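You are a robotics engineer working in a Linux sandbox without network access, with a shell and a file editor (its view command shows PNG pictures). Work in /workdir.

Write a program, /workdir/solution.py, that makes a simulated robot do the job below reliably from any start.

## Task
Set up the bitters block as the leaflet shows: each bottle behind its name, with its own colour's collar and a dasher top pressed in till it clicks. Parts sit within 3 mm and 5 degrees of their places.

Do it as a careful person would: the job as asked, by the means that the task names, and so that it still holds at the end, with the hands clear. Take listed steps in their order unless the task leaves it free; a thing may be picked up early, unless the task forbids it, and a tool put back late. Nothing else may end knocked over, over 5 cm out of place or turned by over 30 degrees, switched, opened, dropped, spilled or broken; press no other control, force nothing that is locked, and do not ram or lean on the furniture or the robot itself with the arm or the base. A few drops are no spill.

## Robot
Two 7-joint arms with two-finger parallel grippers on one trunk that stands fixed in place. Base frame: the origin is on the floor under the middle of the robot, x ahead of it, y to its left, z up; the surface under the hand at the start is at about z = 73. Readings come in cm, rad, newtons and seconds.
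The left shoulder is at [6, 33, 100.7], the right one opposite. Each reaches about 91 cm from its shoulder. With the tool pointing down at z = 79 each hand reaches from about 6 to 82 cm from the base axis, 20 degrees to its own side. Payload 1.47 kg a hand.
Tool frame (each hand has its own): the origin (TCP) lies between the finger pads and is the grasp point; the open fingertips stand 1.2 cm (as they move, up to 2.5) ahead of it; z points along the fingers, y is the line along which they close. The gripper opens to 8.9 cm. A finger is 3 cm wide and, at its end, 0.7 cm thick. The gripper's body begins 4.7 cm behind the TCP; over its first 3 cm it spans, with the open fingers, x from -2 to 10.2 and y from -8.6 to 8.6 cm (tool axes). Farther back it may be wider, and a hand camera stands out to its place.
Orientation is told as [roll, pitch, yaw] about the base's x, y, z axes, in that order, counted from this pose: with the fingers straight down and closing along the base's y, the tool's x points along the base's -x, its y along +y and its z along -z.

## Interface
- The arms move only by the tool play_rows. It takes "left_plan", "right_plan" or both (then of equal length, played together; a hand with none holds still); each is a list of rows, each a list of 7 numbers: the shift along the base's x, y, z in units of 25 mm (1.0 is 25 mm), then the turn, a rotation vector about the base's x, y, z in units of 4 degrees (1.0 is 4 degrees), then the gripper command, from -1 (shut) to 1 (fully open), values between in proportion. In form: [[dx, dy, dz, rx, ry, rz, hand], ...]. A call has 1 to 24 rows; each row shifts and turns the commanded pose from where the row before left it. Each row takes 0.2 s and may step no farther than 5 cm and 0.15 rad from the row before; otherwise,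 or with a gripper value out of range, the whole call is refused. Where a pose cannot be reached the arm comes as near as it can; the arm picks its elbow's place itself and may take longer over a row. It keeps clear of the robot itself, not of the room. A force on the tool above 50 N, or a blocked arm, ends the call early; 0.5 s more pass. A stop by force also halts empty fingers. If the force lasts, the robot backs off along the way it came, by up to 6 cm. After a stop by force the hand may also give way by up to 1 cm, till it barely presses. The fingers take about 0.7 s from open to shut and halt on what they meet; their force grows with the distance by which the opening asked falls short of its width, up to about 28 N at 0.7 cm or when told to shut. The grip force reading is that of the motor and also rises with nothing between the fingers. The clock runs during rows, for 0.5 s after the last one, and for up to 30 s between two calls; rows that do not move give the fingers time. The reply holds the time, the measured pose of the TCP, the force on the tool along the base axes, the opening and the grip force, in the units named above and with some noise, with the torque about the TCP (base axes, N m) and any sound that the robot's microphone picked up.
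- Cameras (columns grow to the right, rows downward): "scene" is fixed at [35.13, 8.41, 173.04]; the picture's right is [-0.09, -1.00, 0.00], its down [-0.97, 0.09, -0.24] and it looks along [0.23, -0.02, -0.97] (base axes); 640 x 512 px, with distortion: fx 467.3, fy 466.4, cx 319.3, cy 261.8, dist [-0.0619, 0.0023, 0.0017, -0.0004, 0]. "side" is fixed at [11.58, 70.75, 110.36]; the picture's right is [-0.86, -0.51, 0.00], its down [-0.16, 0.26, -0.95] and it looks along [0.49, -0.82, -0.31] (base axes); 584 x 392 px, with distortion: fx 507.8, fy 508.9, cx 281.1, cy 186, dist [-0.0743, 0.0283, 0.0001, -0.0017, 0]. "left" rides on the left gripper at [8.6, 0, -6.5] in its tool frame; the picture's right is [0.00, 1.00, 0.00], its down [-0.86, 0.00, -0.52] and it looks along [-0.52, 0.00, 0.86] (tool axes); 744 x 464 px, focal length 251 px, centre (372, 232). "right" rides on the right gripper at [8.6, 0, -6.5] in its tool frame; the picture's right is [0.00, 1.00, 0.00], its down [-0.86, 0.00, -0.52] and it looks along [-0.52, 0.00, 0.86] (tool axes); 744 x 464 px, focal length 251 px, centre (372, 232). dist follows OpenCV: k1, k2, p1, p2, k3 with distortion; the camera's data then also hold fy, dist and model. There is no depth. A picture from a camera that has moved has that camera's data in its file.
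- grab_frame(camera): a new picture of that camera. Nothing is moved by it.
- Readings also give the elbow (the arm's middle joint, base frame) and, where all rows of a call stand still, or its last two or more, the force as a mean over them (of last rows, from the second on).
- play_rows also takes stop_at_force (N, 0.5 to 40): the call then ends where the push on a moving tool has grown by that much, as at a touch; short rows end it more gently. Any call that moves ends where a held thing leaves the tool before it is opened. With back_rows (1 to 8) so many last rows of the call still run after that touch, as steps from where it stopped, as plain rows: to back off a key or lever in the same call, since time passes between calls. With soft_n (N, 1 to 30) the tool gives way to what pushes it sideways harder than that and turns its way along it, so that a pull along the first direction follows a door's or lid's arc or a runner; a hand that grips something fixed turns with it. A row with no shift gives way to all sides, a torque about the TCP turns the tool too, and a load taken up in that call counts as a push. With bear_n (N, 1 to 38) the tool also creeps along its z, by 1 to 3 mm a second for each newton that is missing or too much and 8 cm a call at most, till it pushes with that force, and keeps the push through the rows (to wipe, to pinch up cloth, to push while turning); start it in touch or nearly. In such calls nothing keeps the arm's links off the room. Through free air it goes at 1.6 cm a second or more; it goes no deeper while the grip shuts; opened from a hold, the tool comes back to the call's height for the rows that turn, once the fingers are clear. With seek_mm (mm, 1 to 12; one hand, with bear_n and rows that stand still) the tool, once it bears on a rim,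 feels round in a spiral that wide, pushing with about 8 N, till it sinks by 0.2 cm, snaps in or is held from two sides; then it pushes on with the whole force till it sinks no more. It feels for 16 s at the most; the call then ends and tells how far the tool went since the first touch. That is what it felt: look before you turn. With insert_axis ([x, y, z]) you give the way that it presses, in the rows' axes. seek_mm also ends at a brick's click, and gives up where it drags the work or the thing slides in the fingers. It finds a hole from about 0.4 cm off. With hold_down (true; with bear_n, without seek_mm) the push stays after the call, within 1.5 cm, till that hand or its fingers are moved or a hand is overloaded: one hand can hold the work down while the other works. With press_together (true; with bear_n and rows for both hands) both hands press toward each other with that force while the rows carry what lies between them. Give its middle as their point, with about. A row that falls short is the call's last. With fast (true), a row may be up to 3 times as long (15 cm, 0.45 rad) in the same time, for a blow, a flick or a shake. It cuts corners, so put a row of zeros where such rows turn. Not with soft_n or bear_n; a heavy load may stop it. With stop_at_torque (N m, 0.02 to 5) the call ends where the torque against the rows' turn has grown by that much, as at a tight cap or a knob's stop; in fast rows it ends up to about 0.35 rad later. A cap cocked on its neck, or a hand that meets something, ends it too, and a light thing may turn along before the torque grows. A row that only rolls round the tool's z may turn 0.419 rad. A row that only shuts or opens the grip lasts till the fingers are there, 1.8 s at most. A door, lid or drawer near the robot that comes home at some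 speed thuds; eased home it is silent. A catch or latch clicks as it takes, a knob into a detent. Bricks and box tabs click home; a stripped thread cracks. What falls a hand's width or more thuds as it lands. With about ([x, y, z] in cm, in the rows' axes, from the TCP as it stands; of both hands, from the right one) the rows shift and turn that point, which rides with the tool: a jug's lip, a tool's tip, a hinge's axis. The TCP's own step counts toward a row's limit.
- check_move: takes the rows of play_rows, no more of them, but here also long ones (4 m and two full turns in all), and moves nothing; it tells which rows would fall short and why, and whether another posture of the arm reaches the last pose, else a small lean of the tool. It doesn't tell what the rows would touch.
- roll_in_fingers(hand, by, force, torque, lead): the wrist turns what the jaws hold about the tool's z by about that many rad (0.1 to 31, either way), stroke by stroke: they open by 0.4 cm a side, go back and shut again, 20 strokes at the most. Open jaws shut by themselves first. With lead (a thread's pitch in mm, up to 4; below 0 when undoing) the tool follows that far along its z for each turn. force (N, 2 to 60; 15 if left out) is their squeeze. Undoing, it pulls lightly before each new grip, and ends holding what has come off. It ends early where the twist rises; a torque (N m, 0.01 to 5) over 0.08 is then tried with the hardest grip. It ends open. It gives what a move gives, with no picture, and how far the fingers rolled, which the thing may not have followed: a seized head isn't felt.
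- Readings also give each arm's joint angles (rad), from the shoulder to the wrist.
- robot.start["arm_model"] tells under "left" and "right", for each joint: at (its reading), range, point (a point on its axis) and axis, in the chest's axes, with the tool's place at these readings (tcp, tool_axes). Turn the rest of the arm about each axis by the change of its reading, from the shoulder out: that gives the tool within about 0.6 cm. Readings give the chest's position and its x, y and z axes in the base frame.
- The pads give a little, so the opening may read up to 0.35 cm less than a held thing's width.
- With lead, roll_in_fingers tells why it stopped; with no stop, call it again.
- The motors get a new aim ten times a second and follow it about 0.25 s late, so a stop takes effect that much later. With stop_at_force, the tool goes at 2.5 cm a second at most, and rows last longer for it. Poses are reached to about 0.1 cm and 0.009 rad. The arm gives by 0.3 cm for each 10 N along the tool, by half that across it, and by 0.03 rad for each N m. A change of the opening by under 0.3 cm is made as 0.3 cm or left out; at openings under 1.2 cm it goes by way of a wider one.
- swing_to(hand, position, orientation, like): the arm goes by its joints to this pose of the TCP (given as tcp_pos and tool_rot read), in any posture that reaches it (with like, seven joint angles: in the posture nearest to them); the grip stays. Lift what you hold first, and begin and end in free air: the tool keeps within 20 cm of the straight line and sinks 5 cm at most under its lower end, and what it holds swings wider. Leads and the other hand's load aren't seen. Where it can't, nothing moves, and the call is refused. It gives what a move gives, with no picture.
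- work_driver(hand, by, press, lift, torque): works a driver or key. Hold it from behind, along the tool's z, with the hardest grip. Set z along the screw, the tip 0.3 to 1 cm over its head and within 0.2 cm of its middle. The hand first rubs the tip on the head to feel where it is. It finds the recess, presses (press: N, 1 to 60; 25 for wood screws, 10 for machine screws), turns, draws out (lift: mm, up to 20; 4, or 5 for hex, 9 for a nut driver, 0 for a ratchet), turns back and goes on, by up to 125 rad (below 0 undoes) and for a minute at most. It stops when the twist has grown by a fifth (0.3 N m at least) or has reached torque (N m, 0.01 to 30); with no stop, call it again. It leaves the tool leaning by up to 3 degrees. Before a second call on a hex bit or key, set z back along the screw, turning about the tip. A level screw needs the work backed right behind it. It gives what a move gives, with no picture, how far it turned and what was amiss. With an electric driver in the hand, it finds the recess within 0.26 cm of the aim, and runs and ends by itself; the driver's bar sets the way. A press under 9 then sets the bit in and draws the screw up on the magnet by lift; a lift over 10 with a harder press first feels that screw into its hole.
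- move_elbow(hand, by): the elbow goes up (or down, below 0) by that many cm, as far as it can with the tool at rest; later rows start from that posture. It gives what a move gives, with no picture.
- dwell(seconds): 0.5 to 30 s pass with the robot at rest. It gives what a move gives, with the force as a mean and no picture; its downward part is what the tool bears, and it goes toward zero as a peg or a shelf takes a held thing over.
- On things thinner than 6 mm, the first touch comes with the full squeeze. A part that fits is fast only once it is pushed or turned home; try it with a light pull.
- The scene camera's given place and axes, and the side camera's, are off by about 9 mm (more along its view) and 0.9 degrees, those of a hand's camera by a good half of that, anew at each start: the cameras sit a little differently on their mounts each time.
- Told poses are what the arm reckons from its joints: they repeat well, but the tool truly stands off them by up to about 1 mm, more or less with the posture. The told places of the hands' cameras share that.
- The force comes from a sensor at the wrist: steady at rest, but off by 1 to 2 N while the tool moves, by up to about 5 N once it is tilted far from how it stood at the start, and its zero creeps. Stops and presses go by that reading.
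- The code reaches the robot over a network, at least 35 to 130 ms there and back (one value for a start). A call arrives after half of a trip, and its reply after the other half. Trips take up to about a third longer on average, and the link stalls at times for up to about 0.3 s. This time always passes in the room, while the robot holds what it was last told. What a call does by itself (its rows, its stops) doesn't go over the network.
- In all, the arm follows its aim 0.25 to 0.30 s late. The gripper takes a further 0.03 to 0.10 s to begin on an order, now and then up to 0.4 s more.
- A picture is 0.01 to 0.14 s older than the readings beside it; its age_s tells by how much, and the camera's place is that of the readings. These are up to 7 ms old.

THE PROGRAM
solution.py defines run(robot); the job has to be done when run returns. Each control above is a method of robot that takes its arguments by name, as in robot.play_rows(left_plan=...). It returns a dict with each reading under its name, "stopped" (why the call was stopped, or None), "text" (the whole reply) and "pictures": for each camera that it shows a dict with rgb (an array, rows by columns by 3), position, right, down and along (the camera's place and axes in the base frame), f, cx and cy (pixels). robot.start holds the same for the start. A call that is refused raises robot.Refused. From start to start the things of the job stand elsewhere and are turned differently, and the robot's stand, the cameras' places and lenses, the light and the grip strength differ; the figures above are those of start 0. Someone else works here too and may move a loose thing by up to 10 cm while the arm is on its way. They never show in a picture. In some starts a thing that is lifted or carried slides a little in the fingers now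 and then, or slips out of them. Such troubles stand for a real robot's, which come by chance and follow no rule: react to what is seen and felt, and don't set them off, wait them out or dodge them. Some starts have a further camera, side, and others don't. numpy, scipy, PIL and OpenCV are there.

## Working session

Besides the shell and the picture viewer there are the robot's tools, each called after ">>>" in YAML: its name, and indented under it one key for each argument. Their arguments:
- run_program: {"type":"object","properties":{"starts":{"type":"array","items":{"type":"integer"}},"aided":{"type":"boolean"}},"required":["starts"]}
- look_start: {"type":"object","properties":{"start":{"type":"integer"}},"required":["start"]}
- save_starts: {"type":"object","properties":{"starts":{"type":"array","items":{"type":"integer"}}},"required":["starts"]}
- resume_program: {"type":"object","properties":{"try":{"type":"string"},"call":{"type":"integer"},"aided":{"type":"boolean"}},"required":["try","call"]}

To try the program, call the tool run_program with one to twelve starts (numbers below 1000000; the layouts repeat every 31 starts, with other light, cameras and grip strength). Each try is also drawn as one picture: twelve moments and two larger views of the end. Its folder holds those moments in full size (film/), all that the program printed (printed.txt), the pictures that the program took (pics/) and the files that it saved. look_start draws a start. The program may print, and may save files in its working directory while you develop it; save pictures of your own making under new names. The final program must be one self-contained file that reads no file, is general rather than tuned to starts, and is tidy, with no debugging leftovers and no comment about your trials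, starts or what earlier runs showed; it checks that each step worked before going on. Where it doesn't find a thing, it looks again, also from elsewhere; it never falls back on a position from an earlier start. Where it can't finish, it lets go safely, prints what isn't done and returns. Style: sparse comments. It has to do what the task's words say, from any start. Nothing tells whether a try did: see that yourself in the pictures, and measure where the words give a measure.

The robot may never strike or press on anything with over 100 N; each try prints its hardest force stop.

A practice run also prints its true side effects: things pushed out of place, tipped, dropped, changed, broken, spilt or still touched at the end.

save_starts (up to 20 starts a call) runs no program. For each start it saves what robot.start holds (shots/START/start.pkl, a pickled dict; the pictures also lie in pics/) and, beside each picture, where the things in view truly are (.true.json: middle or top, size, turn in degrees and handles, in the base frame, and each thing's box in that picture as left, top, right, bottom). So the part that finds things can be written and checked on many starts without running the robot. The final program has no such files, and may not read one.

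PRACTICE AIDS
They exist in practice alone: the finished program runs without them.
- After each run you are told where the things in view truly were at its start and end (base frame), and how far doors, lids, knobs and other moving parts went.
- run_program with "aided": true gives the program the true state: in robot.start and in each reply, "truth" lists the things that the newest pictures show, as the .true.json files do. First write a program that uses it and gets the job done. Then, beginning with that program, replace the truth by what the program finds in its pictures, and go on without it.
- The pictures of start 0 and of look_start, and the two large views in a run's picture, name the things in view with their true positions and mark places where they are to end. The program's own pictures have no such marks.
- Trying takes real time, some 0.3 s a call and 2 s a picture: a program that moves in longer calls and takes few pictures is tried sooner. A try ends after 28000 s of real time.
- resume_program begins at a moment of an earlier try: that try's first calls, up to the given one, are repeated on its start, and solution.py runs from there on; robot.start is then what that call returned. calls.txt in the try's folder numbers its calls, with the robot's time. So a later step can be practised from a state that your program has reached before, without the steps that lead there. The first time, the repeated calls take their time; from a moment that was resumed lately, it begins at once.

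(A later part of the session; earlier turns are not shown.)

```bash
cd /workdir; ls; wc -l dev/*.py; cat dev/build.sh; cat dev/p1_vision.py
```

```text
dev
pics
runs
shots
solution.py
start0
tmp
    23 dev/drops.py
    21 dev/edge.py
    30 dev/kin.py
    80 dev/log.py
   532 dev/p1_vision.py
   244 dev/p2_motion.py
   590 dev/p3_job.py
    46 dev/probe.py
    16 dev/probe2.py
    19 dev/shifts.py
  1366 dev/sol.py
   174 dev/vis0.py
  3141 total
#!/bin/bash
# build.sh [appendix files...]
cd /workdir; cat dev/p1_vision.py dev/p2_motion.py dev/p3_job.py > dev/sol.py; cat dev/sol.py "$@" > solution.py; python -c "import solution"
"""Set up the bitters block: bottles, then collars, then dasher tops. Lengths are in cm, angles in degrees."""
import copy
from contextlib import suppress
from itertools import cycle, product
from typing import NamedTuple

import cv2
import numpy as np
from scipy.ndimage import gaussian_filter1d, maximum_filter1d
from scipy.optimize import linear_sum_assignment
from scipy.spatial import cKDTree
from scipy.spatial.transform import Rotation

TABLE = 73.0
UP = np.array([0, 0, 1.0])
COLOURS = ('red', 'orange', 'green', 'blue')
BENCH = (24, 92, -56, 56)

BLOCK_TOP, HOLE_FLOOR = 4.0, 1.4
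HOLES = np.array([1.5, .5, -.5, -1.5]) * 7.4
RACK_TOP, RACK_FLOOR = 2.0, 0.6
SOCKETS = np.array([1.5, .5, -.5, -1.5]) * 4.8
LEDGE, MOUTH, CORK, CAP = 8.6, 11.4, 1.4, 2.55
BOTTLE = [(2.05, 0), (2.25, .25), (2.25, 3.3), (2.25, 5.9), (2.15, 6.45), (1.35, 8.35), (1.33, LEDGE), (1.02, LEDGE),
          (1.02, 11.33)]
TOP = [(.56, 0), (.68, .35), (.68, CORK), (1.25, CORK), (1.25, 2.4), (1.1, CAP), (.42, CAP), (.22, 4.2)]

WOOD = np.array([.41, .328, .262], np.float32)
# Chroma seen from the wood's: direction, onset, half width, fall-off beside it, full strength.
HUES = {'red': (-29, .04, .012, 3.2, .12), 'orange': (-12, .05, .018, 3.5, .09), 'green': (131, .04, .025, 2., .1),
        'blue': (199, .11, .03, 2.5, .07), 'cork': (-7, .02, .015, 2., .035)}


class Trouble(Exception):
    """A step did not go as it should."""


class Lost(Trouble):
    """A thing cannot be found or reached."""


# ---------------------------------------------------------------- shapes

def rot(vector):
    return Rotation.from_rotvec(vector).as_matrix()


def turned(yaw, tilt=0):
    return Rotation.from_euler('yz', [tilt, yaw], degrees=True).as_matrix()


def ahead(heading):
    return np.array([np.cos(np.radians(heading)), np.sin(np.radians(heading)), 0])


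def circle(r, z, x=0, y=0, n=40):
    a = np.arange(n) * 2 * np.pi / n
    return np.c_[x + r * np.cos(a), y + r * np.sin(a), np.full(n, z)]


def rect(x0, x1, y0, y1, z, n=10):
    c = np.array([[x0, y0, z], [x1, y0, z], [x1, y1, z], [x0, y1, z], [x0, y0, z]], float)
    return np.vstack([np.linspace(a, b, n, endpoint=False) for a, b in zip(c, c[1:])])


def lathe(profile):
    return np.array([circle(r, z) for r, z in profile])


def finger_tip(opening):
    """How far the fingertips stand ahead of the TCP."""
    return np.sqrt(30.25 - (opening / 2 - .9) ** 2) - 3.0


class Part:
    """A stack of convex rings whose outline shows in a picture, and what sets it off there."""

    def __init__(self, rings, look, bore=None, keep=None):
        self.rings, self.look, self.bore, self.keep = np.array(rings), look, bore, keep
        steps = [np.linspace(a, b, 8) for a, b in zip(self.rings, self.rings[1:])] or [self.rings]
        self.skin = np.vstack(steps + ([] if bore is None else [bore])).reshape(-1, 3)


class Thing:
    """solids: (half x, half y, radius, bottom, top). probes: (points, look, weight). lying: (tilt, height).
    lookalike: how much of its outline an empty seat may seem to show."""
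    parts, solids, probes = (), (), ()

    def __init__(self, colour=None):
        self.colour, self.pos, self.R = colour, np.zeros(3), np.eye(3)
        self.found, self.base = False, None

    def __str__(self):
        return ' '.join(filter(None, (self.colour, type(self).__name__.lower())))

    def world(self, points):
        return np.asarray(points, float) @ self.R.T + self.pos

    def at(self, pos, R):
        other = copy.copy(self)
        other.pos, other.R = np.array(pos, float), R
        return other

    def in_fingers(self):
        """A copy, outlined as it shows while it is held."""
        return copy.copy(self)

    @property
    def tilt(self):
        return np.degrees(np.arccos(np.clip(self.R[2, 2], -1, 1)))

    @property
    def lies(self):
        return self.tilt > 15

    @property
    def azimuth(self):
        return np.degrees(np.arctan2(self.R[1, 2], self.R[0, 2]))

    def moved_from(self, other):
        axis = [(0, 0, 0), (0, 0, 4)]
        return np.linalg.norm(self.world(axis) - other.world(axis), axis=1).max() > 1

    def distance(self, points):
        p = (points - self.pos) @ self.R
        out = []
        for hx, hy, r, z0, z1 in self.solids:
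            side = np.linalg.norm(np.maximum(np.abs(p[..., :2]) - (hx, hy), 0), axis=-1) - r
            end = np.maximum(z0 - p[..., 2], p[..., 2] - z1)
            out.append(np.hypot(np.maximum(side, 0), np.maximum(end, 0)) + np.minimum(np.maximum(side, end), 0))
        return np.min(out, 0)

    def corners(self, solids=None):
        """Points round the ends of its solids."""
        return self.world(np.vstack([circle(r, z, n=16) if r else rect(-hx, hx, -hy, hy, z, 1)
                                     for hx, hy, r, *ends in solids or self.solids for z in ends]))


class Block(Thing):
    solids = [(4.2, 15.5, 0, 0, BLOCK_TOP)]
    probes = [(np.array([(-3.3, y + d, BLOCK_TOP) for y in HOLES for d in (-1.3, 0, 1.3)]), 'colour', 1),
              (np.array([(-3.3, y, BLOCK_TOP) for y in np.arange(-2, 3) * 7.4]), 'colour', -1)]

    def __init__(self):
        super().__init__()
        self.name_holes(['colour'] * 4)

    def name_holes(self, colours):
        self.holes = dict(zip(colours, HOLES))
        self.parts = [Part([rect(-3.9, -2.72, y - 2, y + 2, BLOCK_TOP)], c) for c, y in zip(colours, HOLES)]
        self.parts += [Part([circle(2.42, BLOCK_TOP, 0, y)], 'dark') for y in HOLES]


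class Rack(Thing):
    solids = [(2, 9.5, 0, 0, RACK_TOP)]
    parts = [Part([rect(-2, 2, -9.5, 9.5, RACK_TOP, 30)], 'light')]
    probes = [(np.array([(x, y, RACK_TOP) for y in (0, 4.8, -4.8, 9, -9) for x in (0, -1.4, 1.4)]), 'white', 1),
              (rect(-3.4, 3.4, -10.8, 10.8, RACK_TOP, 4), 'white', -1)]


class Leaflet(Thing):
    """The room taken by the leaflet, which leans back behind the block."""
    solids = [(15, 21, 0, -20, 30)]

    def stand_behind(self, block):
        self.R = turned(0, 27)
        self.pos = block.pos + (13, 0, 0) + self.R @ (15, 0, 0)


class Hold(NamedTuple):
    """A way to grip a thing: its width there, the opening to come with, and how far up its axis the fingers end."""
    width: float
    opening: float
    lowest: float


SHOULDERS = Hold(1.4, 3.7, CAP)
ANYHOW = Hold(3.5, 5.8, .25)


class Bottle(Thing):
    solids = [(0, 0, 2.25, 0, 7), (0, 0, 1.7, 7, LEDGE), (0, 0, 1.03, LEDGE, 10.3), (0, 0, 1.03, 10.3, MOUTH)]
    holds, middle = [Hold(2.04, 4.2, 9), Hold(4.5, 5.8, 2.5)], 10.2
    lying, lookalike = [(90, 2.25), (78, 2.2), (62, 2)], .33
    upper = [Part(lathe(BOTTLE[2:]), 'any', keep=lambda p: p[:, 2] > 3.6), Part([circle(.75, MOUTH)], 'dark'),
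             Part([circle(*BOTTLE[-1])], 'any')]

    def __init__(self, colour):
        super().__init__(colour)
        self.whole = [Part(lathe(BOTTLE), colour)]
        body = [circle(r, z, n=6) for r, z in ((0, 6.5), (1.6, 1.5), (1.7, 5.6), (.8, 8), (.5, 9.5), (.5, 10.8))]
        self.probes = [(np.vstack(body), colour, 1), (np.vstack([circle(3.4, z, n=8) for z in (1, 5.5, 10)]), colour, -.6)]

    @property
    def parts(self):
        return self.upper if self.base else self.whole

    def in_fingers(self):
        other = super().in_fingers()
        other.whole = [Part(lathe(BOTTLE), 'any')]
        return other


class Collar(Thing):
    solids = [(0, 0, 1.56, 0, 1.3)]
    holds, middle = [Hold(3.08, 4.5, .2)], .65
    lying, lookalike = [(90, 1.55), (50, 1.2), (22, .6)], .42

    def __init__(self, colour):
        super().__init__(colour)
        wall, bore = (lathe([(r, 0), (r, 1.3)]) for r in (1.55, 1.14))
        self.whole, self.upper = [Part(wall, colour, bore)], [Part(wall, f'bright {colour}')]
        self.probes = [(circle(1.35, .9, n=12), colour, 1), (circle(2.3, .65, n=12), colour, -.8),
                       (circle(.2, .65, n=3), colour, -.3)]

    @property
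    def parts(self):
        return self.upper if self.base else self.whole


class Top(Thing):
    solids = [(0, 0, .68, 0, CORK), (0, 0, 1.25, CORK, CAP), (0, 0, .4, CAP, 4.2)]
    holds, middle = [Hold(2.48, 3.7, CORK + .12), Hold(.7, 2, CAP + .25)], 1.9
    lying, lookalike = [(67, .51), (90, 1.25)], .38
    crown = [Part(lathe(TOP[3:6]), 'any'), Part([circle(1.1, CAP)], 'any'), Part(lathe(TOP[6:]), 'any')]
    whole = [Part(lathe(TOP[3:6]), 'any'), Part(lathe(TOP[:3]), 'cork', keep=lambda p: p[:, 2] < 1.1),
             Part(lathe(TOP[6:]), 'steel', keep=lambda p: p[:, 2] > 2.8)]
    face = np.vstack([circle(.6, CAP, n=8), circle(.95, CAP, n=8)])
    end_on = [(face, 'steel', 1), (circle(1.2, CAP, n=16), 'edge', 1), (circle(2.2, CAP, n=12), 'edge', -.3)]
    side_on = [(np.vstack([circle(.25, z, n=3) for z in (.3, .7)]), 'cork', 1),
               (np.array([(0, 0, z) for z in (1.8, 2.2, 3, 3.3, 3.6, 3.9)]), 'steel', 1),
               (np.vstack([circle(2, z, n=6) for z in (-.3, 2, 4.4)]), 'cork', -.7),
               (np.vstack([circle(2.2, z, n=6) for z in (2, 4.4)]), 'steel', -.7)]

    @property
    def parts(self):
        return self.whole if self.lies else self.crown

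    @property
    def probes(self):
        return self.side_on if self.lies else self.end_on


class Fingers(Thing):
    def __init__(self, view):
        super().__init__()
        tip, y = finger_tip(view.opening), view.opening / 2
        self.pos, self.R = view.tool_pos + view.tool_R @ (.07, .03, -.15), view.tool_R

        def straight_edges(p):
            return (p[:, 2] > tip - 1.9) & ((p[:, 2] < tip - .35) | (np.abs(p[:, 0]) < 1.1))
        self.parts = [Part([rect(-1.5, 1.5, s * y, s * (y + .66), z) for z in (tip, tip - 2.3)], 'finger',
                           keep=straight_edges) for s in (1, -1)]


# ---------------------------------------------------------------- pictures

def strength(rgb, look):
    """About 0 on the bench, 1 or more on what has that look."""
    total = rgb.sum(-1)
    if look == 'colour':
        return np.max([strength(rgb, c) for c in COLOURS], 0)
    if look.startswith('bright '):
        return np.maximum(strength(rgb, look.split()[1]), 0) * total / 250
    if look == 'edge':
        return cv2.morphologyEx(rgb, cv2.MORPH_GRADIENT, np.ones((7, 7))).max(-1) / 40
    if look == 'light':
        return total / 250
    if look == 'dark':
        return -total / 120
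    if look == 'finger':
        return -rgb[..., 0] / 50
    if look == 'steel':
        return (rgb[..., 2] - .72 * rgb[..., 0]) / 14
    if look == 'white':
        return np.minimum((rgb[..., 2] - .68 * rgb[..., 0]) / 12, (rgb.min(-1) - 80) / 30)
    r, g = ((rgb[..., k] - WOOD[k] * total) / (total + 15) for k in (0, 1))
    angle, onset, half, fall, full = HUES[look]
    c, s = np.cos(np.radians(angle)), np.sin(np.radians(angle))
    return np.maximum(r * c + g * s - onset - fall * np.maximum(np.abs(g * c - r * s) - half, 0), -onset) / full


class View:
    """A picture of a hand's camera. mount is the camera's offset from its told place, shared by its views."""
    PLACE = np.array([8.62, 0, -6.53])
    AXES = turned(0, -31.15) @ turned(90)

    def __init__(self, picture, mount, opening, gain=None):
        self.told_pos = np.array(picture['position'], float)
        self.told_R = np.c_[picture['right'], picture['down'], picture['along']]
        self.tool_R = self.told_R @ self.AXES.T
        self.tool_pos = self.told_pos - self.tool_R @ self.PLACE
        self.f, self.centre = picture['f'], np.array([picture['cx'], picture['cy']])
        self.mount, self.opening, self.maps = mount, opening, {}
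        self.img = picture['rgb'].astype(np.float32)
        self.size = np.array(self.img.shape[1::-1])
        self.place_camera()
        self.shade([])
        self.gain = self.white_balance() if gain is None else gain
        self.img *= self.gain

    def place_camera(self, shift=0):
        self.pos = self.told_pos + self.told_R @ self.mount[:3] + shift
        self.R = self.told_R @ rot(self.mount[3:])

    def white_balance(self):
        wood = np.array([(x, y, TABLE) for x in range(34, 62) for y in range(-22, 26)], float)
        pixel, seen = self.pixels(wood)
        rgb = self.img[pixel][seen] + 1
        gain = WOOD / np.median(rgb / rgb.sum(1, keepdims=True), 0)
        return (gain * 300 / np.median((rgb * gain).sum(1))).astype(np.float32)

    def project(self, points):
        p = (points - self.pos) @ self.R
        return p[..., :2] / np.maximum(p[..., 2:], .5) * self.f + self.centre, p[..., 2]

    def pixels(self, points, owner=None):
        """Where the points show, and whether nothing known hides them."""
        uv, depth = self.project(points)
        inside = ((uv > 4) & (uv < self.size - 5)).all(-1)
        uv = np.clip(np.round(uv), 0, self.size - 1).astype(int)
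        pixel = uv[..., 1], uv[..., 0]
        return pixel, inside & ((self.depth[pixel] > depth - .5) | (self.owner[pixel] == self.numbers.get(owner, -1)))

    def shade(self, things):
        """Note what the fingers and the given things hide."""
        tip, y = finger_tip(self.opening), self.opening / 2
        self.numbers = {t: n + 2 for n, t in enumerate(things)} | {'fingers': 1}
        hulls = []
        for s in (1, -1):
            for box in ([rect(-1.55, 1.55, s * y, s * (y + .75), tip), rect(-1.6, 1.6, s * y, s * (y + 1.8), tip - 4)],
                        [rect(-2, 2, s * y, s * (y + 3.8), tip - 4.2), rect(-2, 2, s, s * 9, -6)]):
                hulls.append((0., 1, self.project(np.vstack(box) @ self.tool_R.T + self.tool_pos)[0]))
        for thing in things:
            for solid in thing.solids:
                uv, depth = self.project(thing.corners([solid]))
                if depth.min() > 1:
                    hulls.append((depth.mean() if solid[2] else depth.max(), self.numbers[thing], uv))
        self.depth = np.full(self.img.shape[:2], 1e3, np.float32)
        self.owner = np.zeros(self.img.shape[:2], np.uint8)
        for depth, number, uv in sorted(hulls, key=lambda h: -h[0]):
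            hull = cv2.convexHull(np.int32(np.round(uv)))
            for canvas, value in ((self.depth, float(depth)), (self.owner, number)):
                cv2.fillConvexPoly(canvas, hull, value)
                cv2.polylines(canvas, [hull], True, value, 3)

    def map(self, look):
        if look not in self.maps:
            self.maps[look] = np.clip(strength(cv2.GaussianBlur(self.img, (0, 0), .8), look), 0, 1).astype(np.float16)
        return self.maps[look]

    def sample(self, uv):
        uv = uv.astype(np.float32)
        return cv2.remap(self.img, uv[..., 0], uv[..., 1], cv2.INTER_LINEAR, borderMode=cv2.BORDER_REPLICATE)

    def outline(self, thing, part, owner, fine=4):
        """The part's visible outline: pixels, outward normals and the points in space."""
        uv, depth = self.project(thing.world(part.rings))
        low, high = np.maximum(uv.min((0, 1)) - 2, -5), np.minimum(uv.max((0, 1)) + 2, self.size + 5)
        if depth.min() < 2 or (high - low).min() < 4:
            return None
        mask = np.zeros(np.int32((high - low) * fine)[::-1], np.uint8)

        def fill(points, value):
            corners = np.int32(np.round((points.reshape(-1, 2) - low) * fine * 16))
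            cv2.fillConvexPoly(mask, cv2.convexHull(corners), value, shift=4)
        for k in range(max(len(uv) - 1, 1)):
            fill(uv[k:k + 2], 1)
        if part.bore is not None:
            ends = [cv2.convexHull(np.float32(p)) for p in self.project(thing.world(part.bore))[0]]
            area, through = cv2.intersectConvexConvex(*ends)
            if area > 20:
                fill(through, 0)
        found = [np.zeros((0, 4))]
        for c in cv2.findContours(mask, cv2.RETR_LIST, cv2.CHAIN_APPROX_NONE)[0]:
            c = gaussian_filter1d(c[:, 0].astype(float), 2, axis=0, mode='wrap')
            along = np.roll(c, -5, 0) - np.roll(c, 5, 0)
            length = np.linalg.norm(along, axis=1)
            k = np.arange(0, len(c), max(6, len(c) // 120))
            k = k[length[k] > 9.3]
            found.append(np.c_[c[k] / fine + low, along[k, ::-1] * (-1, 1) / length[k, None]])
        uv, normal = np.hsplit(np.vstack(found), 2)
        skin, depth = self.project(thing.world(part.skin))
        near = cKDTree(skin).query(uv)[1]
        points = np.c_[(uv - self.centre) / self.f, np.ones(len(uv))] * depth[near, None] @ self.R.T + self.pos
        ok = self.pixels(points, owner)[1]
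        if part.keep:
            ok &= part.keep(part.skin[near])
        return (uv[ok], normal[ok], points[ok]) if ok.sum() >= 3 else None

    def edges(self, uv, normal, look, reach):
        """How far out along each normal the edge lies, and how clear it is (0 to 1)."""
        t = np.arange(-reach - 3, reach + 3.01, .5)
        beside = normal[:, ::-1] * (1, -1)
        profile = sum(self.sample((uv + s * beside)[:, None] + t[:, None] * normal[:, None]) for s in (-.8, 0, .8)) / 3
        slope = gaussian_filter1d(profile, 1.4, axis=1, order=1, mode='nearest')
        if look == 'any':
            step = 9 * np.linalg.norm(slope, axis=2) / (profile.mean(2) + 30)
        else:
            step = -6 * gaussian_filter1d(np.minimum(strength(profile, look), 4), 1.8, axis=1, order=1, mode='nearest')
        peaks = step[:, 6:-6] * (step[:, 6:-6] >= np.maximum(step[:, 5:-7], step[:, 7:-5]))
        best = np.argmax(peaks * np.exp(-.5 * (t[6:-6] / reach) ** 2), 1)
        row = np.arange(len(uv))
        window = best[:, None] + np.arange(3, 10)
        jump = profile[row, best + 9] - profile[row, best + 3]
        weight = np.maximum(np.einsum('nwc,nc->nw', slope[row[:, None], window], jump), 0) ** 2 + 1e-6
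        return (weight * t[window]).sum(1) / weight.sum(1), np.clip((peaks[row, best] - .12) / .3, 0, 1)


def equations(view, thing, owner, reach):
    """Edge offsets, their clearness, and their derivatives by the thing's pose and by the camera's mount."""
    out = [np.zeros((0, 14))]
    for part in thing.parts:
        outline = view.outline(thing, part, owner)
        if outline:
            uv, normal, points = outline
            p = (points - view.pos) @ view.R
            g = np.c_[normal, -(normal * p[:, :2]).sum(1) / p[:, 2]] * (view.f / p[:, 2:])
            gw = g @ view.R.T
            offset, clear = view.edges(uv, normal, part.look, reach)
            out.append(np.c_[offset, clear, gw, np.cross(points - thing.pos, gw), -g, -np.cross(p, g)])
    out = np.vstack(out)
    return out[:, 0], out[:, 1], out[:, 2:8], out[:, 8:]


def robust_step(J, offset, clear, sigma, so_far, reach):
    step = np.zeros(len(sigma))
    for scale in (reach, reach / 2, reach / 3, max(reach / 4, .5)):
        w = .5 * clear / (1 + ((offset - J @ step) / scale) ** 2)
        step = np.linalg.solve(J.T @ (J * w[:, None]) + np.diag(sigma ** -2), J.T @ (w * offset) - so_far / sigma ** 2)
    return step


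ON_TABLE = (2, 2, 0, 0, 0, 0)
TURNING = (2, 2, 0, 0, 0, .3)
SEATED = (.08, .08, 0, 0, 0, 0)
TILTING = (2, 2, 0, .12, .12, .3)
LOOSE = (2, 2, .6, .12, .12, .3)


def fit(views, thing, sigma, owner=None, axes=np.eye(3), reaches=(6, 4, 2.5, 2)):
    """Lay the thing's outline on the edges in the views. sigma: its freedom along and about the axes (cm, rad).

    Returns the moved copy and the share of its outline that lies on an edge."""
    sigma = np.array(sigma, float)
    basis, sigma = np.kron(np.eye(2), axes)[:, sigma > 0], sigma[sigma > 0]
    total, owner = np.zeros(len(sigma)), owner or thing
    for reach in reaches:
        offset, clear, J = (np.concatenate(a) for a in zip(*(equations(v, thing, owner, reach)[:3] for v in views)))
        if len(offset) < 12:
            return thing, 0.
        step = robust_step(J @ basis, offset, clear, sigma, total, reach)
        total += step
        move = basis @ step
        thing = thing.at(thing.pos + move[:3], rot(move[3:]) @ thing.R)
    slack = np.maximum(.06 * np.linalg.norm(J[:, :3], axis=1), 1)
    return thing, float(np.mean(clear * (np.abs(offset - J @ move) < slack)))


def calibrate(views, things, reaches):
    """Find how the camera sits on its mount, from its own fingers and from things seen in several views.

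    Returns the share of their outlines that lies on an edge."""
    first = 6 + 3 * len(views)
    sigma = np.r_[np.repeat([.6, .01], 3), np.full(first - 6, .04), np.tile([2, 2, .1, 1e-4, 1e-4, .2], len(things))]
    mount, total = views[0].mount, np.zeros(len(sigma))
    total[:6] = mount
    for reach in reaches:
        rows = []
        for j, view in enumerate(views):
            view.place_camera(total[6 + 3 * j:9 + 3 * j])
            for i, thing in enumerate([*things, Fingers(view)]):
                offset, clear, by_pose, by_mount = equations(view, thing, thing if thing.solids else 'fingers', reach)
                J = np.zeros((len(offset), len(sigma)))
                J[:, :6] = by_mount
                if thing.solids:
                    J[:, 6 + 3 * j:9 + 3 * j] = -by_pose[:, :3]
                    J[:, first + 6 * i:first + 6 * i + 6] = by_pose
                rows.append((J, offset, clear * (.3 if things and not thing.solids else 1)))
        J, offset, clear = (np.concatenate(a) for a in zip(*rows))
        step = robust_step(J, offset, clear, sigma, total, reach)
        total += step
        mount[:] = total[:6]
        for thing, move in zip(things, step[first:].reshape(-1, 6)):
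            thing.pos, thing.R = thing.pos + move[:3], rot(move[3:]) @ thing.R
    for j, view in enumerate(views):
        view.place_camera(total[6 + 3 * j:9 + 3 * j])
    return np.mean(clear * (np.abs(offset - J @ step) < 1))


def calibrate_roughly(views):
    """From the fingers alone, whose edges are alike enough to need many beginnings."""
    mount, trials = views[0].mount, []
    for start in product((-.7, 0, .7), repeat=3):
        mount[:] = *start, 0, 0, 0
        trials.append((calibrate(views[1:3], [], (14, 10, 6, 3, 2)), tuple(mount)))
    mount[:] = max(trials)[1]
    calibrate(views, [], (3, 2))


def shown(views, points, look, owner, least=.5):
    """How much of that look the views show at each set of points, each taken as seen least times or more."""
    total = number = 0
    for view in views:
        pixel, seen = view.pixels(points, owner)
        total, number = total + (view.map(look)[pixel] * seen).sum(-1, float), number + seen.sum(-1)
    return total / np.maximum(number, least * points.shape[-2])


def candidates(views, thing, tilt, height, turns, area, count, owner, free=None, step=.4):
    """Likely poses of the thing with that tilt and its origin at that height, from the colours at its probes."""
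    thing = thing.at(thing.pos, turned(0, tilt))
    (first, *_), look, _ = thing.probes[0]
    x, y = np.meshgrid(np.arange(area[0], area[1], step), np.arange(area[2], area[3], step))
    spots = np.c_[x.ravel(), y.ravel(), np.full(x.size, height + thing.R[2] @ first)]
    spots, hits = spots[shown(views, spots[:, None], look, owner, 1) > .2], []
    for R in (turned(a, tilt) for a in turns):
        pos, score = spots - R @ first, np.ones(len(spots))
        for probes, look, weight in thing.probes:
            points = pos[:, None] + probes @ R.T
            if weight > 0:
                score = np.minimum(score, shown(views, points, look, owner, .8 * min(len(views), 2)))
            else:
                score += weight * shown(views, points, look, owner, .7)
            pos, score = pos[score > .22], score[score > .22]
        score *= free(pos, R) if free and len(pos) else 1
        hits += [(score[k], thing.at(pos[k], R)) for k in np.argsort(-score)[:60] if score[k] > 0]
    best = []
    for _, hit in sorted(hits, key=lambda h: -h[0]):
        if len(best) < count and all(np.linalg.norm(hit.pos - b.pos) > 1.2 for b in best):
            best.append(hit)
    return best
```

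```bash
cd /workdir; cat dev/p2_motion.py
```

```text
# ---------------------------------------------------------------- arms

class Pose(NamedTuple):
    """The fingers point down and, by lean, toward heading. The camera is on the heading's side."""
    pos: np.ndarray
    heading: float
    lean: float

    @property
    def R(self):
        return turned(self.heading, -self.lean) @ np.diag([1., -1, -1])

    def moved(self, by):
        return self._replace(pos=self.pos + by)

    def level(self, z):
        return self._replace(pos=np.r_[self.pos[:2], z])

    def toward(self, other, share):
        return Pose(*(a + (b - a) * share for a, b in zip(self, other)))

    def span(self, other, length, angle):
        """How many steps of that length and angle lie between the two."""
        turn = np.hypot(other.heading - self.heading, other.lean - self.lean)
        return max(np.linalg.norm(other.pos - self.pos) / length, turn / angle)


def unit(v):
    return v / (np.linalg.norm(v) + 1e-9)


def cheapest(options):
    return min(options, key=lambda option: option[0])


def angle(a, b, axis):
    """From a to b about the axis, in rad."""
    return np.arctan2(np.cross(a, b) @ axis, a @ b)


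def hand_spheres(opening):
    """Spheres (x, y, z, radius) that cover the hand; the first twelve are the fingers' ends."""
    tip, y = finger_tip(opening), opening / 2
    ends = [(x, s * (y + .35), tip - back, .5) for s in (1, -1) for x in (-1.15, 0, 1.15) for back in (.4, 1.5)]
    rest = [(x, s * (y + out), tip - back, r) for s in (1, -1) for x in (-.8, .8)
            for out, back, r in ((.7, 3, 1), (1.5, 4.5, 1.3), (2.4, 6, 1.7), (2.2, 8.5, 2))]
    body = [(0, -2.5, -7, 2.8), (0, 2.5, -7, 2.8), (0, -1.5, -11, 4.4), (0, 1.5, -11, 4.4), (0, 0, -16, 5),
            (0, 0, -21, 5.5), (0, 0, -25, 6), (8.8, 0, -7, 3), (6, 0, -10, 2)]
    return np.array(ends + rest + body)


def grasp(thing, hold, heading, slant):
    """The pose for a grip in which the fingers stand at that slant to the thing's axis."""
    if hold is ANYHOW:
        thing = thing.at(np.r_[thing.world([0, 0, thing.middle])[:2], TABLE], np.eye(3))
    if thing.lies:
        heading += (thing.azimuth - heading + 90) % 180 - 90
    tilt = np.degrees(np.arctan2(thing.R[:, 2] @ ahead(heading), thing.R[2, 2]))
    across, _, axis = turned(heading, tilt).T
    side, tip = np.sign(slant), finger_tip(hold.width)
    behind = side * (2.35 if hold is ANYHOW else np.interp(abs(slant), (0, 22, 35, 55, 90), (1.5, .45, .3, -.2, -1)))
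    pose = Pose(thing.pos + hold.lowest * axis - behind * across, heading, slant - tilt)
    pose = pose.moved(-pose.R @ (-1.5 * side, 0, tip))
    lowest = (pose.pos + [(x, 0, tip) for x in (-1.5, 1.5)] @ pose.R.T)[:, 2].min()
    return pose.moved(UP * max(TABLE + .2 - lowest, 0))


class Hand:
    def __init__(self, job, name):
        self.job, self.robot, self.name = job, job.robot, name
        self.side = 1 if name == 'left' else -1
        self.shoulder = np.add(job.robot.start['arm_model'][name]['point'][0], job.robot.start['chest position'])
        self.heading, self.lean, self.opening = -180. * self.side, 0., 8.9
        self.mount, self.gain = np.zeros(6), None
        self.home, self.parked = Pose(np.array([48, 42 * self.side, 102.]), 0, 12), False
        self.held = self.plan = self.in_hand = None
        self.clicked = False

    def reading(self, key):
        return self.job.readings[f'{self.name}_{key}']

    @property
    def pos(self):
        return np.array(self.reading('tcp_pos'))

    @property
    def R(self):
        return Rotation.from_euler('xyz', self.reading('tool_rot')).as_matrix() @ np.diag([-1., 1, -1])

    @property
    def pose(self):
        return Pose(self.pos, self.heading, self.lean)

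    @property
    def force(self):
        return np.array(self.reading('contact_force'))

    def bearing(self, pos):
        return np.degrees(np.arctan2(*(pos - self.shoulder)[1::-1]))

    def posture(self, pose):
        """The arm with its elbow straight up: a cost that grows near its stretch, its stops and a straight wrist,
        its joint angles, and spheres that cover the forearm."""
        x, _, z = pose.R.T
        offset = unit(ahead(self.bearing(pose.pos)) - z * (z @ ahead(self.bearing(pose.pos))))
        for _ in range(8):
            wrist = pose.pos - 24.7 * z - 7.6 * offset
            reach, line = np.linalg.norm(wrist - self.shoulder), unit(wrist - self.shoulder)
            above = unit(UP - line * line[2])
            rise = np.arccos(np.clip((reach ** 2 + 29.8 ** 2 - 35.1 ** 2) / (2 * reach * 29.8), -1, 1))
            upper = np.cos(rise) * line + np.sin(rise) * above
            elbow, hinge = self.shoulder + 29.8 * upper, np.cross(line, above)
            forearm = rot(-.222 * hinge) @ unit(wrist - elbow)
            offset = unit(offset + unit(forearm - z * (z @ forearm)))
        upper, wrist_hinge = rot(.176 * hinge) @ upper, unit(np.cross(z, forearm))
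        bend, roll, twist = angle(z, forearm, wrist_hinge), angle(wrist_hinge, hinge, forearm), angle(x, offset, z)
        joints = [-self.side * np.radians(self.bearing(wrist)), angle(upper, UP, hinge), 0, angle(forearm, upper, hinge) % (2 * np.pi),
                  self.side * roll, bend, self.side * twist]
        if not 22 < reach < 64.4 or bend < .15 or abs(roll) > 2 or abs(twist) > 2.9:
            return np.inf, joints, None
        cost = (max(reach - 59, 0) / 3) ** 2 + (max(.55 - bend, 0) / .2) ** 2 + (max(abs(roll) - .9, 0) / .5) ** 2 \
            + (max(abs(twist) - 1.5, 0) / .8) ** 2
        return cost, joints, np.c_[np.linspace(wrist, elbow, 5), np.full(5, 6.5)]

    def rows(self, poses):
        rows, pos, R = [], self.pos, self.R
        for pose in poses:
            turn = Rotation.from_matrix(pose.R @ R.T).as_rotvec(degrees=True)
            rows.append([*((pose.pos - pos) / 2.5), *(turn / 4), self.opening / 4.45 - 1])
            pos, R = pose.pos, pose.R
        return rows

    def play(self, rows, **options):
        """Tells why the arm stopped early, if it did."""
        for k in range(0, len(rows), 24):
            try:
                reply = self.robot.play_rows(**{f'{self.name}_plan': np.array(rows[k:k + 24]).tolist()}, **options)
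            except self.robot.Refused as refusal:
                raise Trouble(f'the {self.name} arm refused a move: {refusal}')
            self.note(reply)
            if reply['stopped'] or 'out of reach' in reply['text']:
                return reply['stopped'] or 'out of reach'

    def note(self, reply):
        self.job.readings = reply
        self.clicked |= any(word in str(reply.get('heard')) for word in ('snap', 'click'))
        x, y, _ = self.R.T
        self.heading += (np.degrees(np.arctan2(y[0], -y[1])) - self.heading + 180) % 360 - 180
        self.lean = np.degrees(np.arctan2(x[2], x @ ahead(self.heading)))
        if self.held:
            self.held.pos, self.held.R = self.pos + self.R @ self.in_hand.pos, self.R @ self.in_hand.R

    def move(self, *way):
        """Through free air, easing in and out, and slower with a load."""
        way = [self.pose, *way]
        spans = np.cumsum([0] + [a.span(b, 1.6 if self.held else 3.1, 5.3) + 1e-6 for a, b in zip(way, way[1:])])
        share = np.linspace(0, 1, int(spans[-1] + 2.8))[1:]
        columns = np.transpose([(*p.pos, p.heading, p.lean) for p in way])
        table = np.transpose([np.interp(share ** 2 * (3 - 2 * share) * spans[-1], spans, c) for c in columns])
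        for k in range(0, len(table), 24):
            stopped = self.play(self.rows([Pose(row[:3], *row[3:]) for row in table[k:k + 24]]))
            if self.held:
                self.check_hold()
            if stopped:
                raise Trouble(f'the {self.name} arm did not get where it should ({stopped})')

    def ways(self, goal, vias, count):
        """Ways to the goal over one of the points, some with a change of lean that spares the wrist, and their costs."""
        for via, lean in product(vias, (0, -20, -10, 10)):
            before, after = (np.linalg.norm((via - pos)[:2]) + 1 for pos in (self.pos, goal.pos))
            middle = self.pose.toward(goal, before / (before + after))
            middle = Pose(np.r_[via[:2], middle.pos[2]], middle.heading, middle.lean + lean)
            way = [a.toward(b, s) for a, b in ((self.pose, middle), (middle, goal)) for s in np.linspace(0, 1, count)]
            yield 12 * np.mean([min(self.posture(p)[0], 50) for p in way]) + 4 * bool(lean) + (before + after) / 8, way

    def travel(self, goal):
        self.move(*cheapest(self.ways(goal, [(self.pos + goal.pos) / 2], 7))[1])
        self.mend_posture(goal)

    def mend_posture(self, pose):
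        """Straight moves let the elbow wander, till the shoulder meets its stop."""
        cost, joints, _ = self.posture(pose)
        if cost < np.inf and np.abs(np.subtract(joints, self.reading('joint angles'))).max() > .45:
            turn = Rotation.from_matrix(pose.R @ np.diag([-1, 1, -1])).as_euler('xyz')
            with suppress(self.robot.Refused):
                self.note(self.robot.swing_to(hand=self.name, position=pose.pos.tolist(), orientation=turn.tolist(),
                                              like=[float(q) for q in joints]))

    def park(self):
        if not self.parked:
            self.travel(self.home)
            self.parked = True

    def shift(self, by, step=1., **options):
        """Shift the commanded pose; tells whether the move was stopped."""
        n = int(np.linalg.norm(by) / step) + 1
        return bool(self.play([[*(by / n / 2.5), 0, 0, 0, self.opening / 4.45 - 1]] * n, **options))

    def align(self, goal, point=np.zeros(3)):
        """Bring a point of the tool frame right over the goal."""
        for _ in range(3):
            error = (goal - self.pos - self.R @ point) * (1, 1, 0)
            if np.linalg.norm(error) < .06:
                return
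            self.shift(.9 * error)

    def bear(self, force, axis=-UP, **options):
        self.play([[0] * 6 + [self.opening / 4.45 - 1]] * 8, bear_n=force, insert_axis=axis.tolist(), **options)

    def grip(self, opening):
        self.opening = opening
        self.shift(np.zeros(3))

    def take(self, thing):
        self.held, self.in_hand = thing, thing.at((thing.pos - self.pos) @ self.R, self.R.T @ thing.R)

    def holds(self):
        return self.held is not None and abs(self.reading('width') - self.plan.hold.width) < .45

    def check_hold(self):
        if not self.holds():
            raise Trouble(f'the {self.held} is not in the fingers')

    @property
    def slant(self):
        axis = self.in_hand.R[:, 2]
        return np.degrees(np.arctan2(axis[0], -axis[2]))

    def carrying(self, pos, tilt, heading):
        """The pose that has the held thing at pos, with that tilt."""
        pose = Pose(pos, heading, self.slant - np.sign(self.slant) * tilt)
        return pose.moved(-pose.R @ self.in_hand.pos)

    def view(self, picture):
        view = View(picture, self.mount, self.reading('width'), self.gain)
        self.gain = view.gain
        return view

    def look(self):
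        view = self.view(self.robot.grab_frame(camera=self.name)['pictures'][self.name])
        view.shade(self.job.known())
        return view
```

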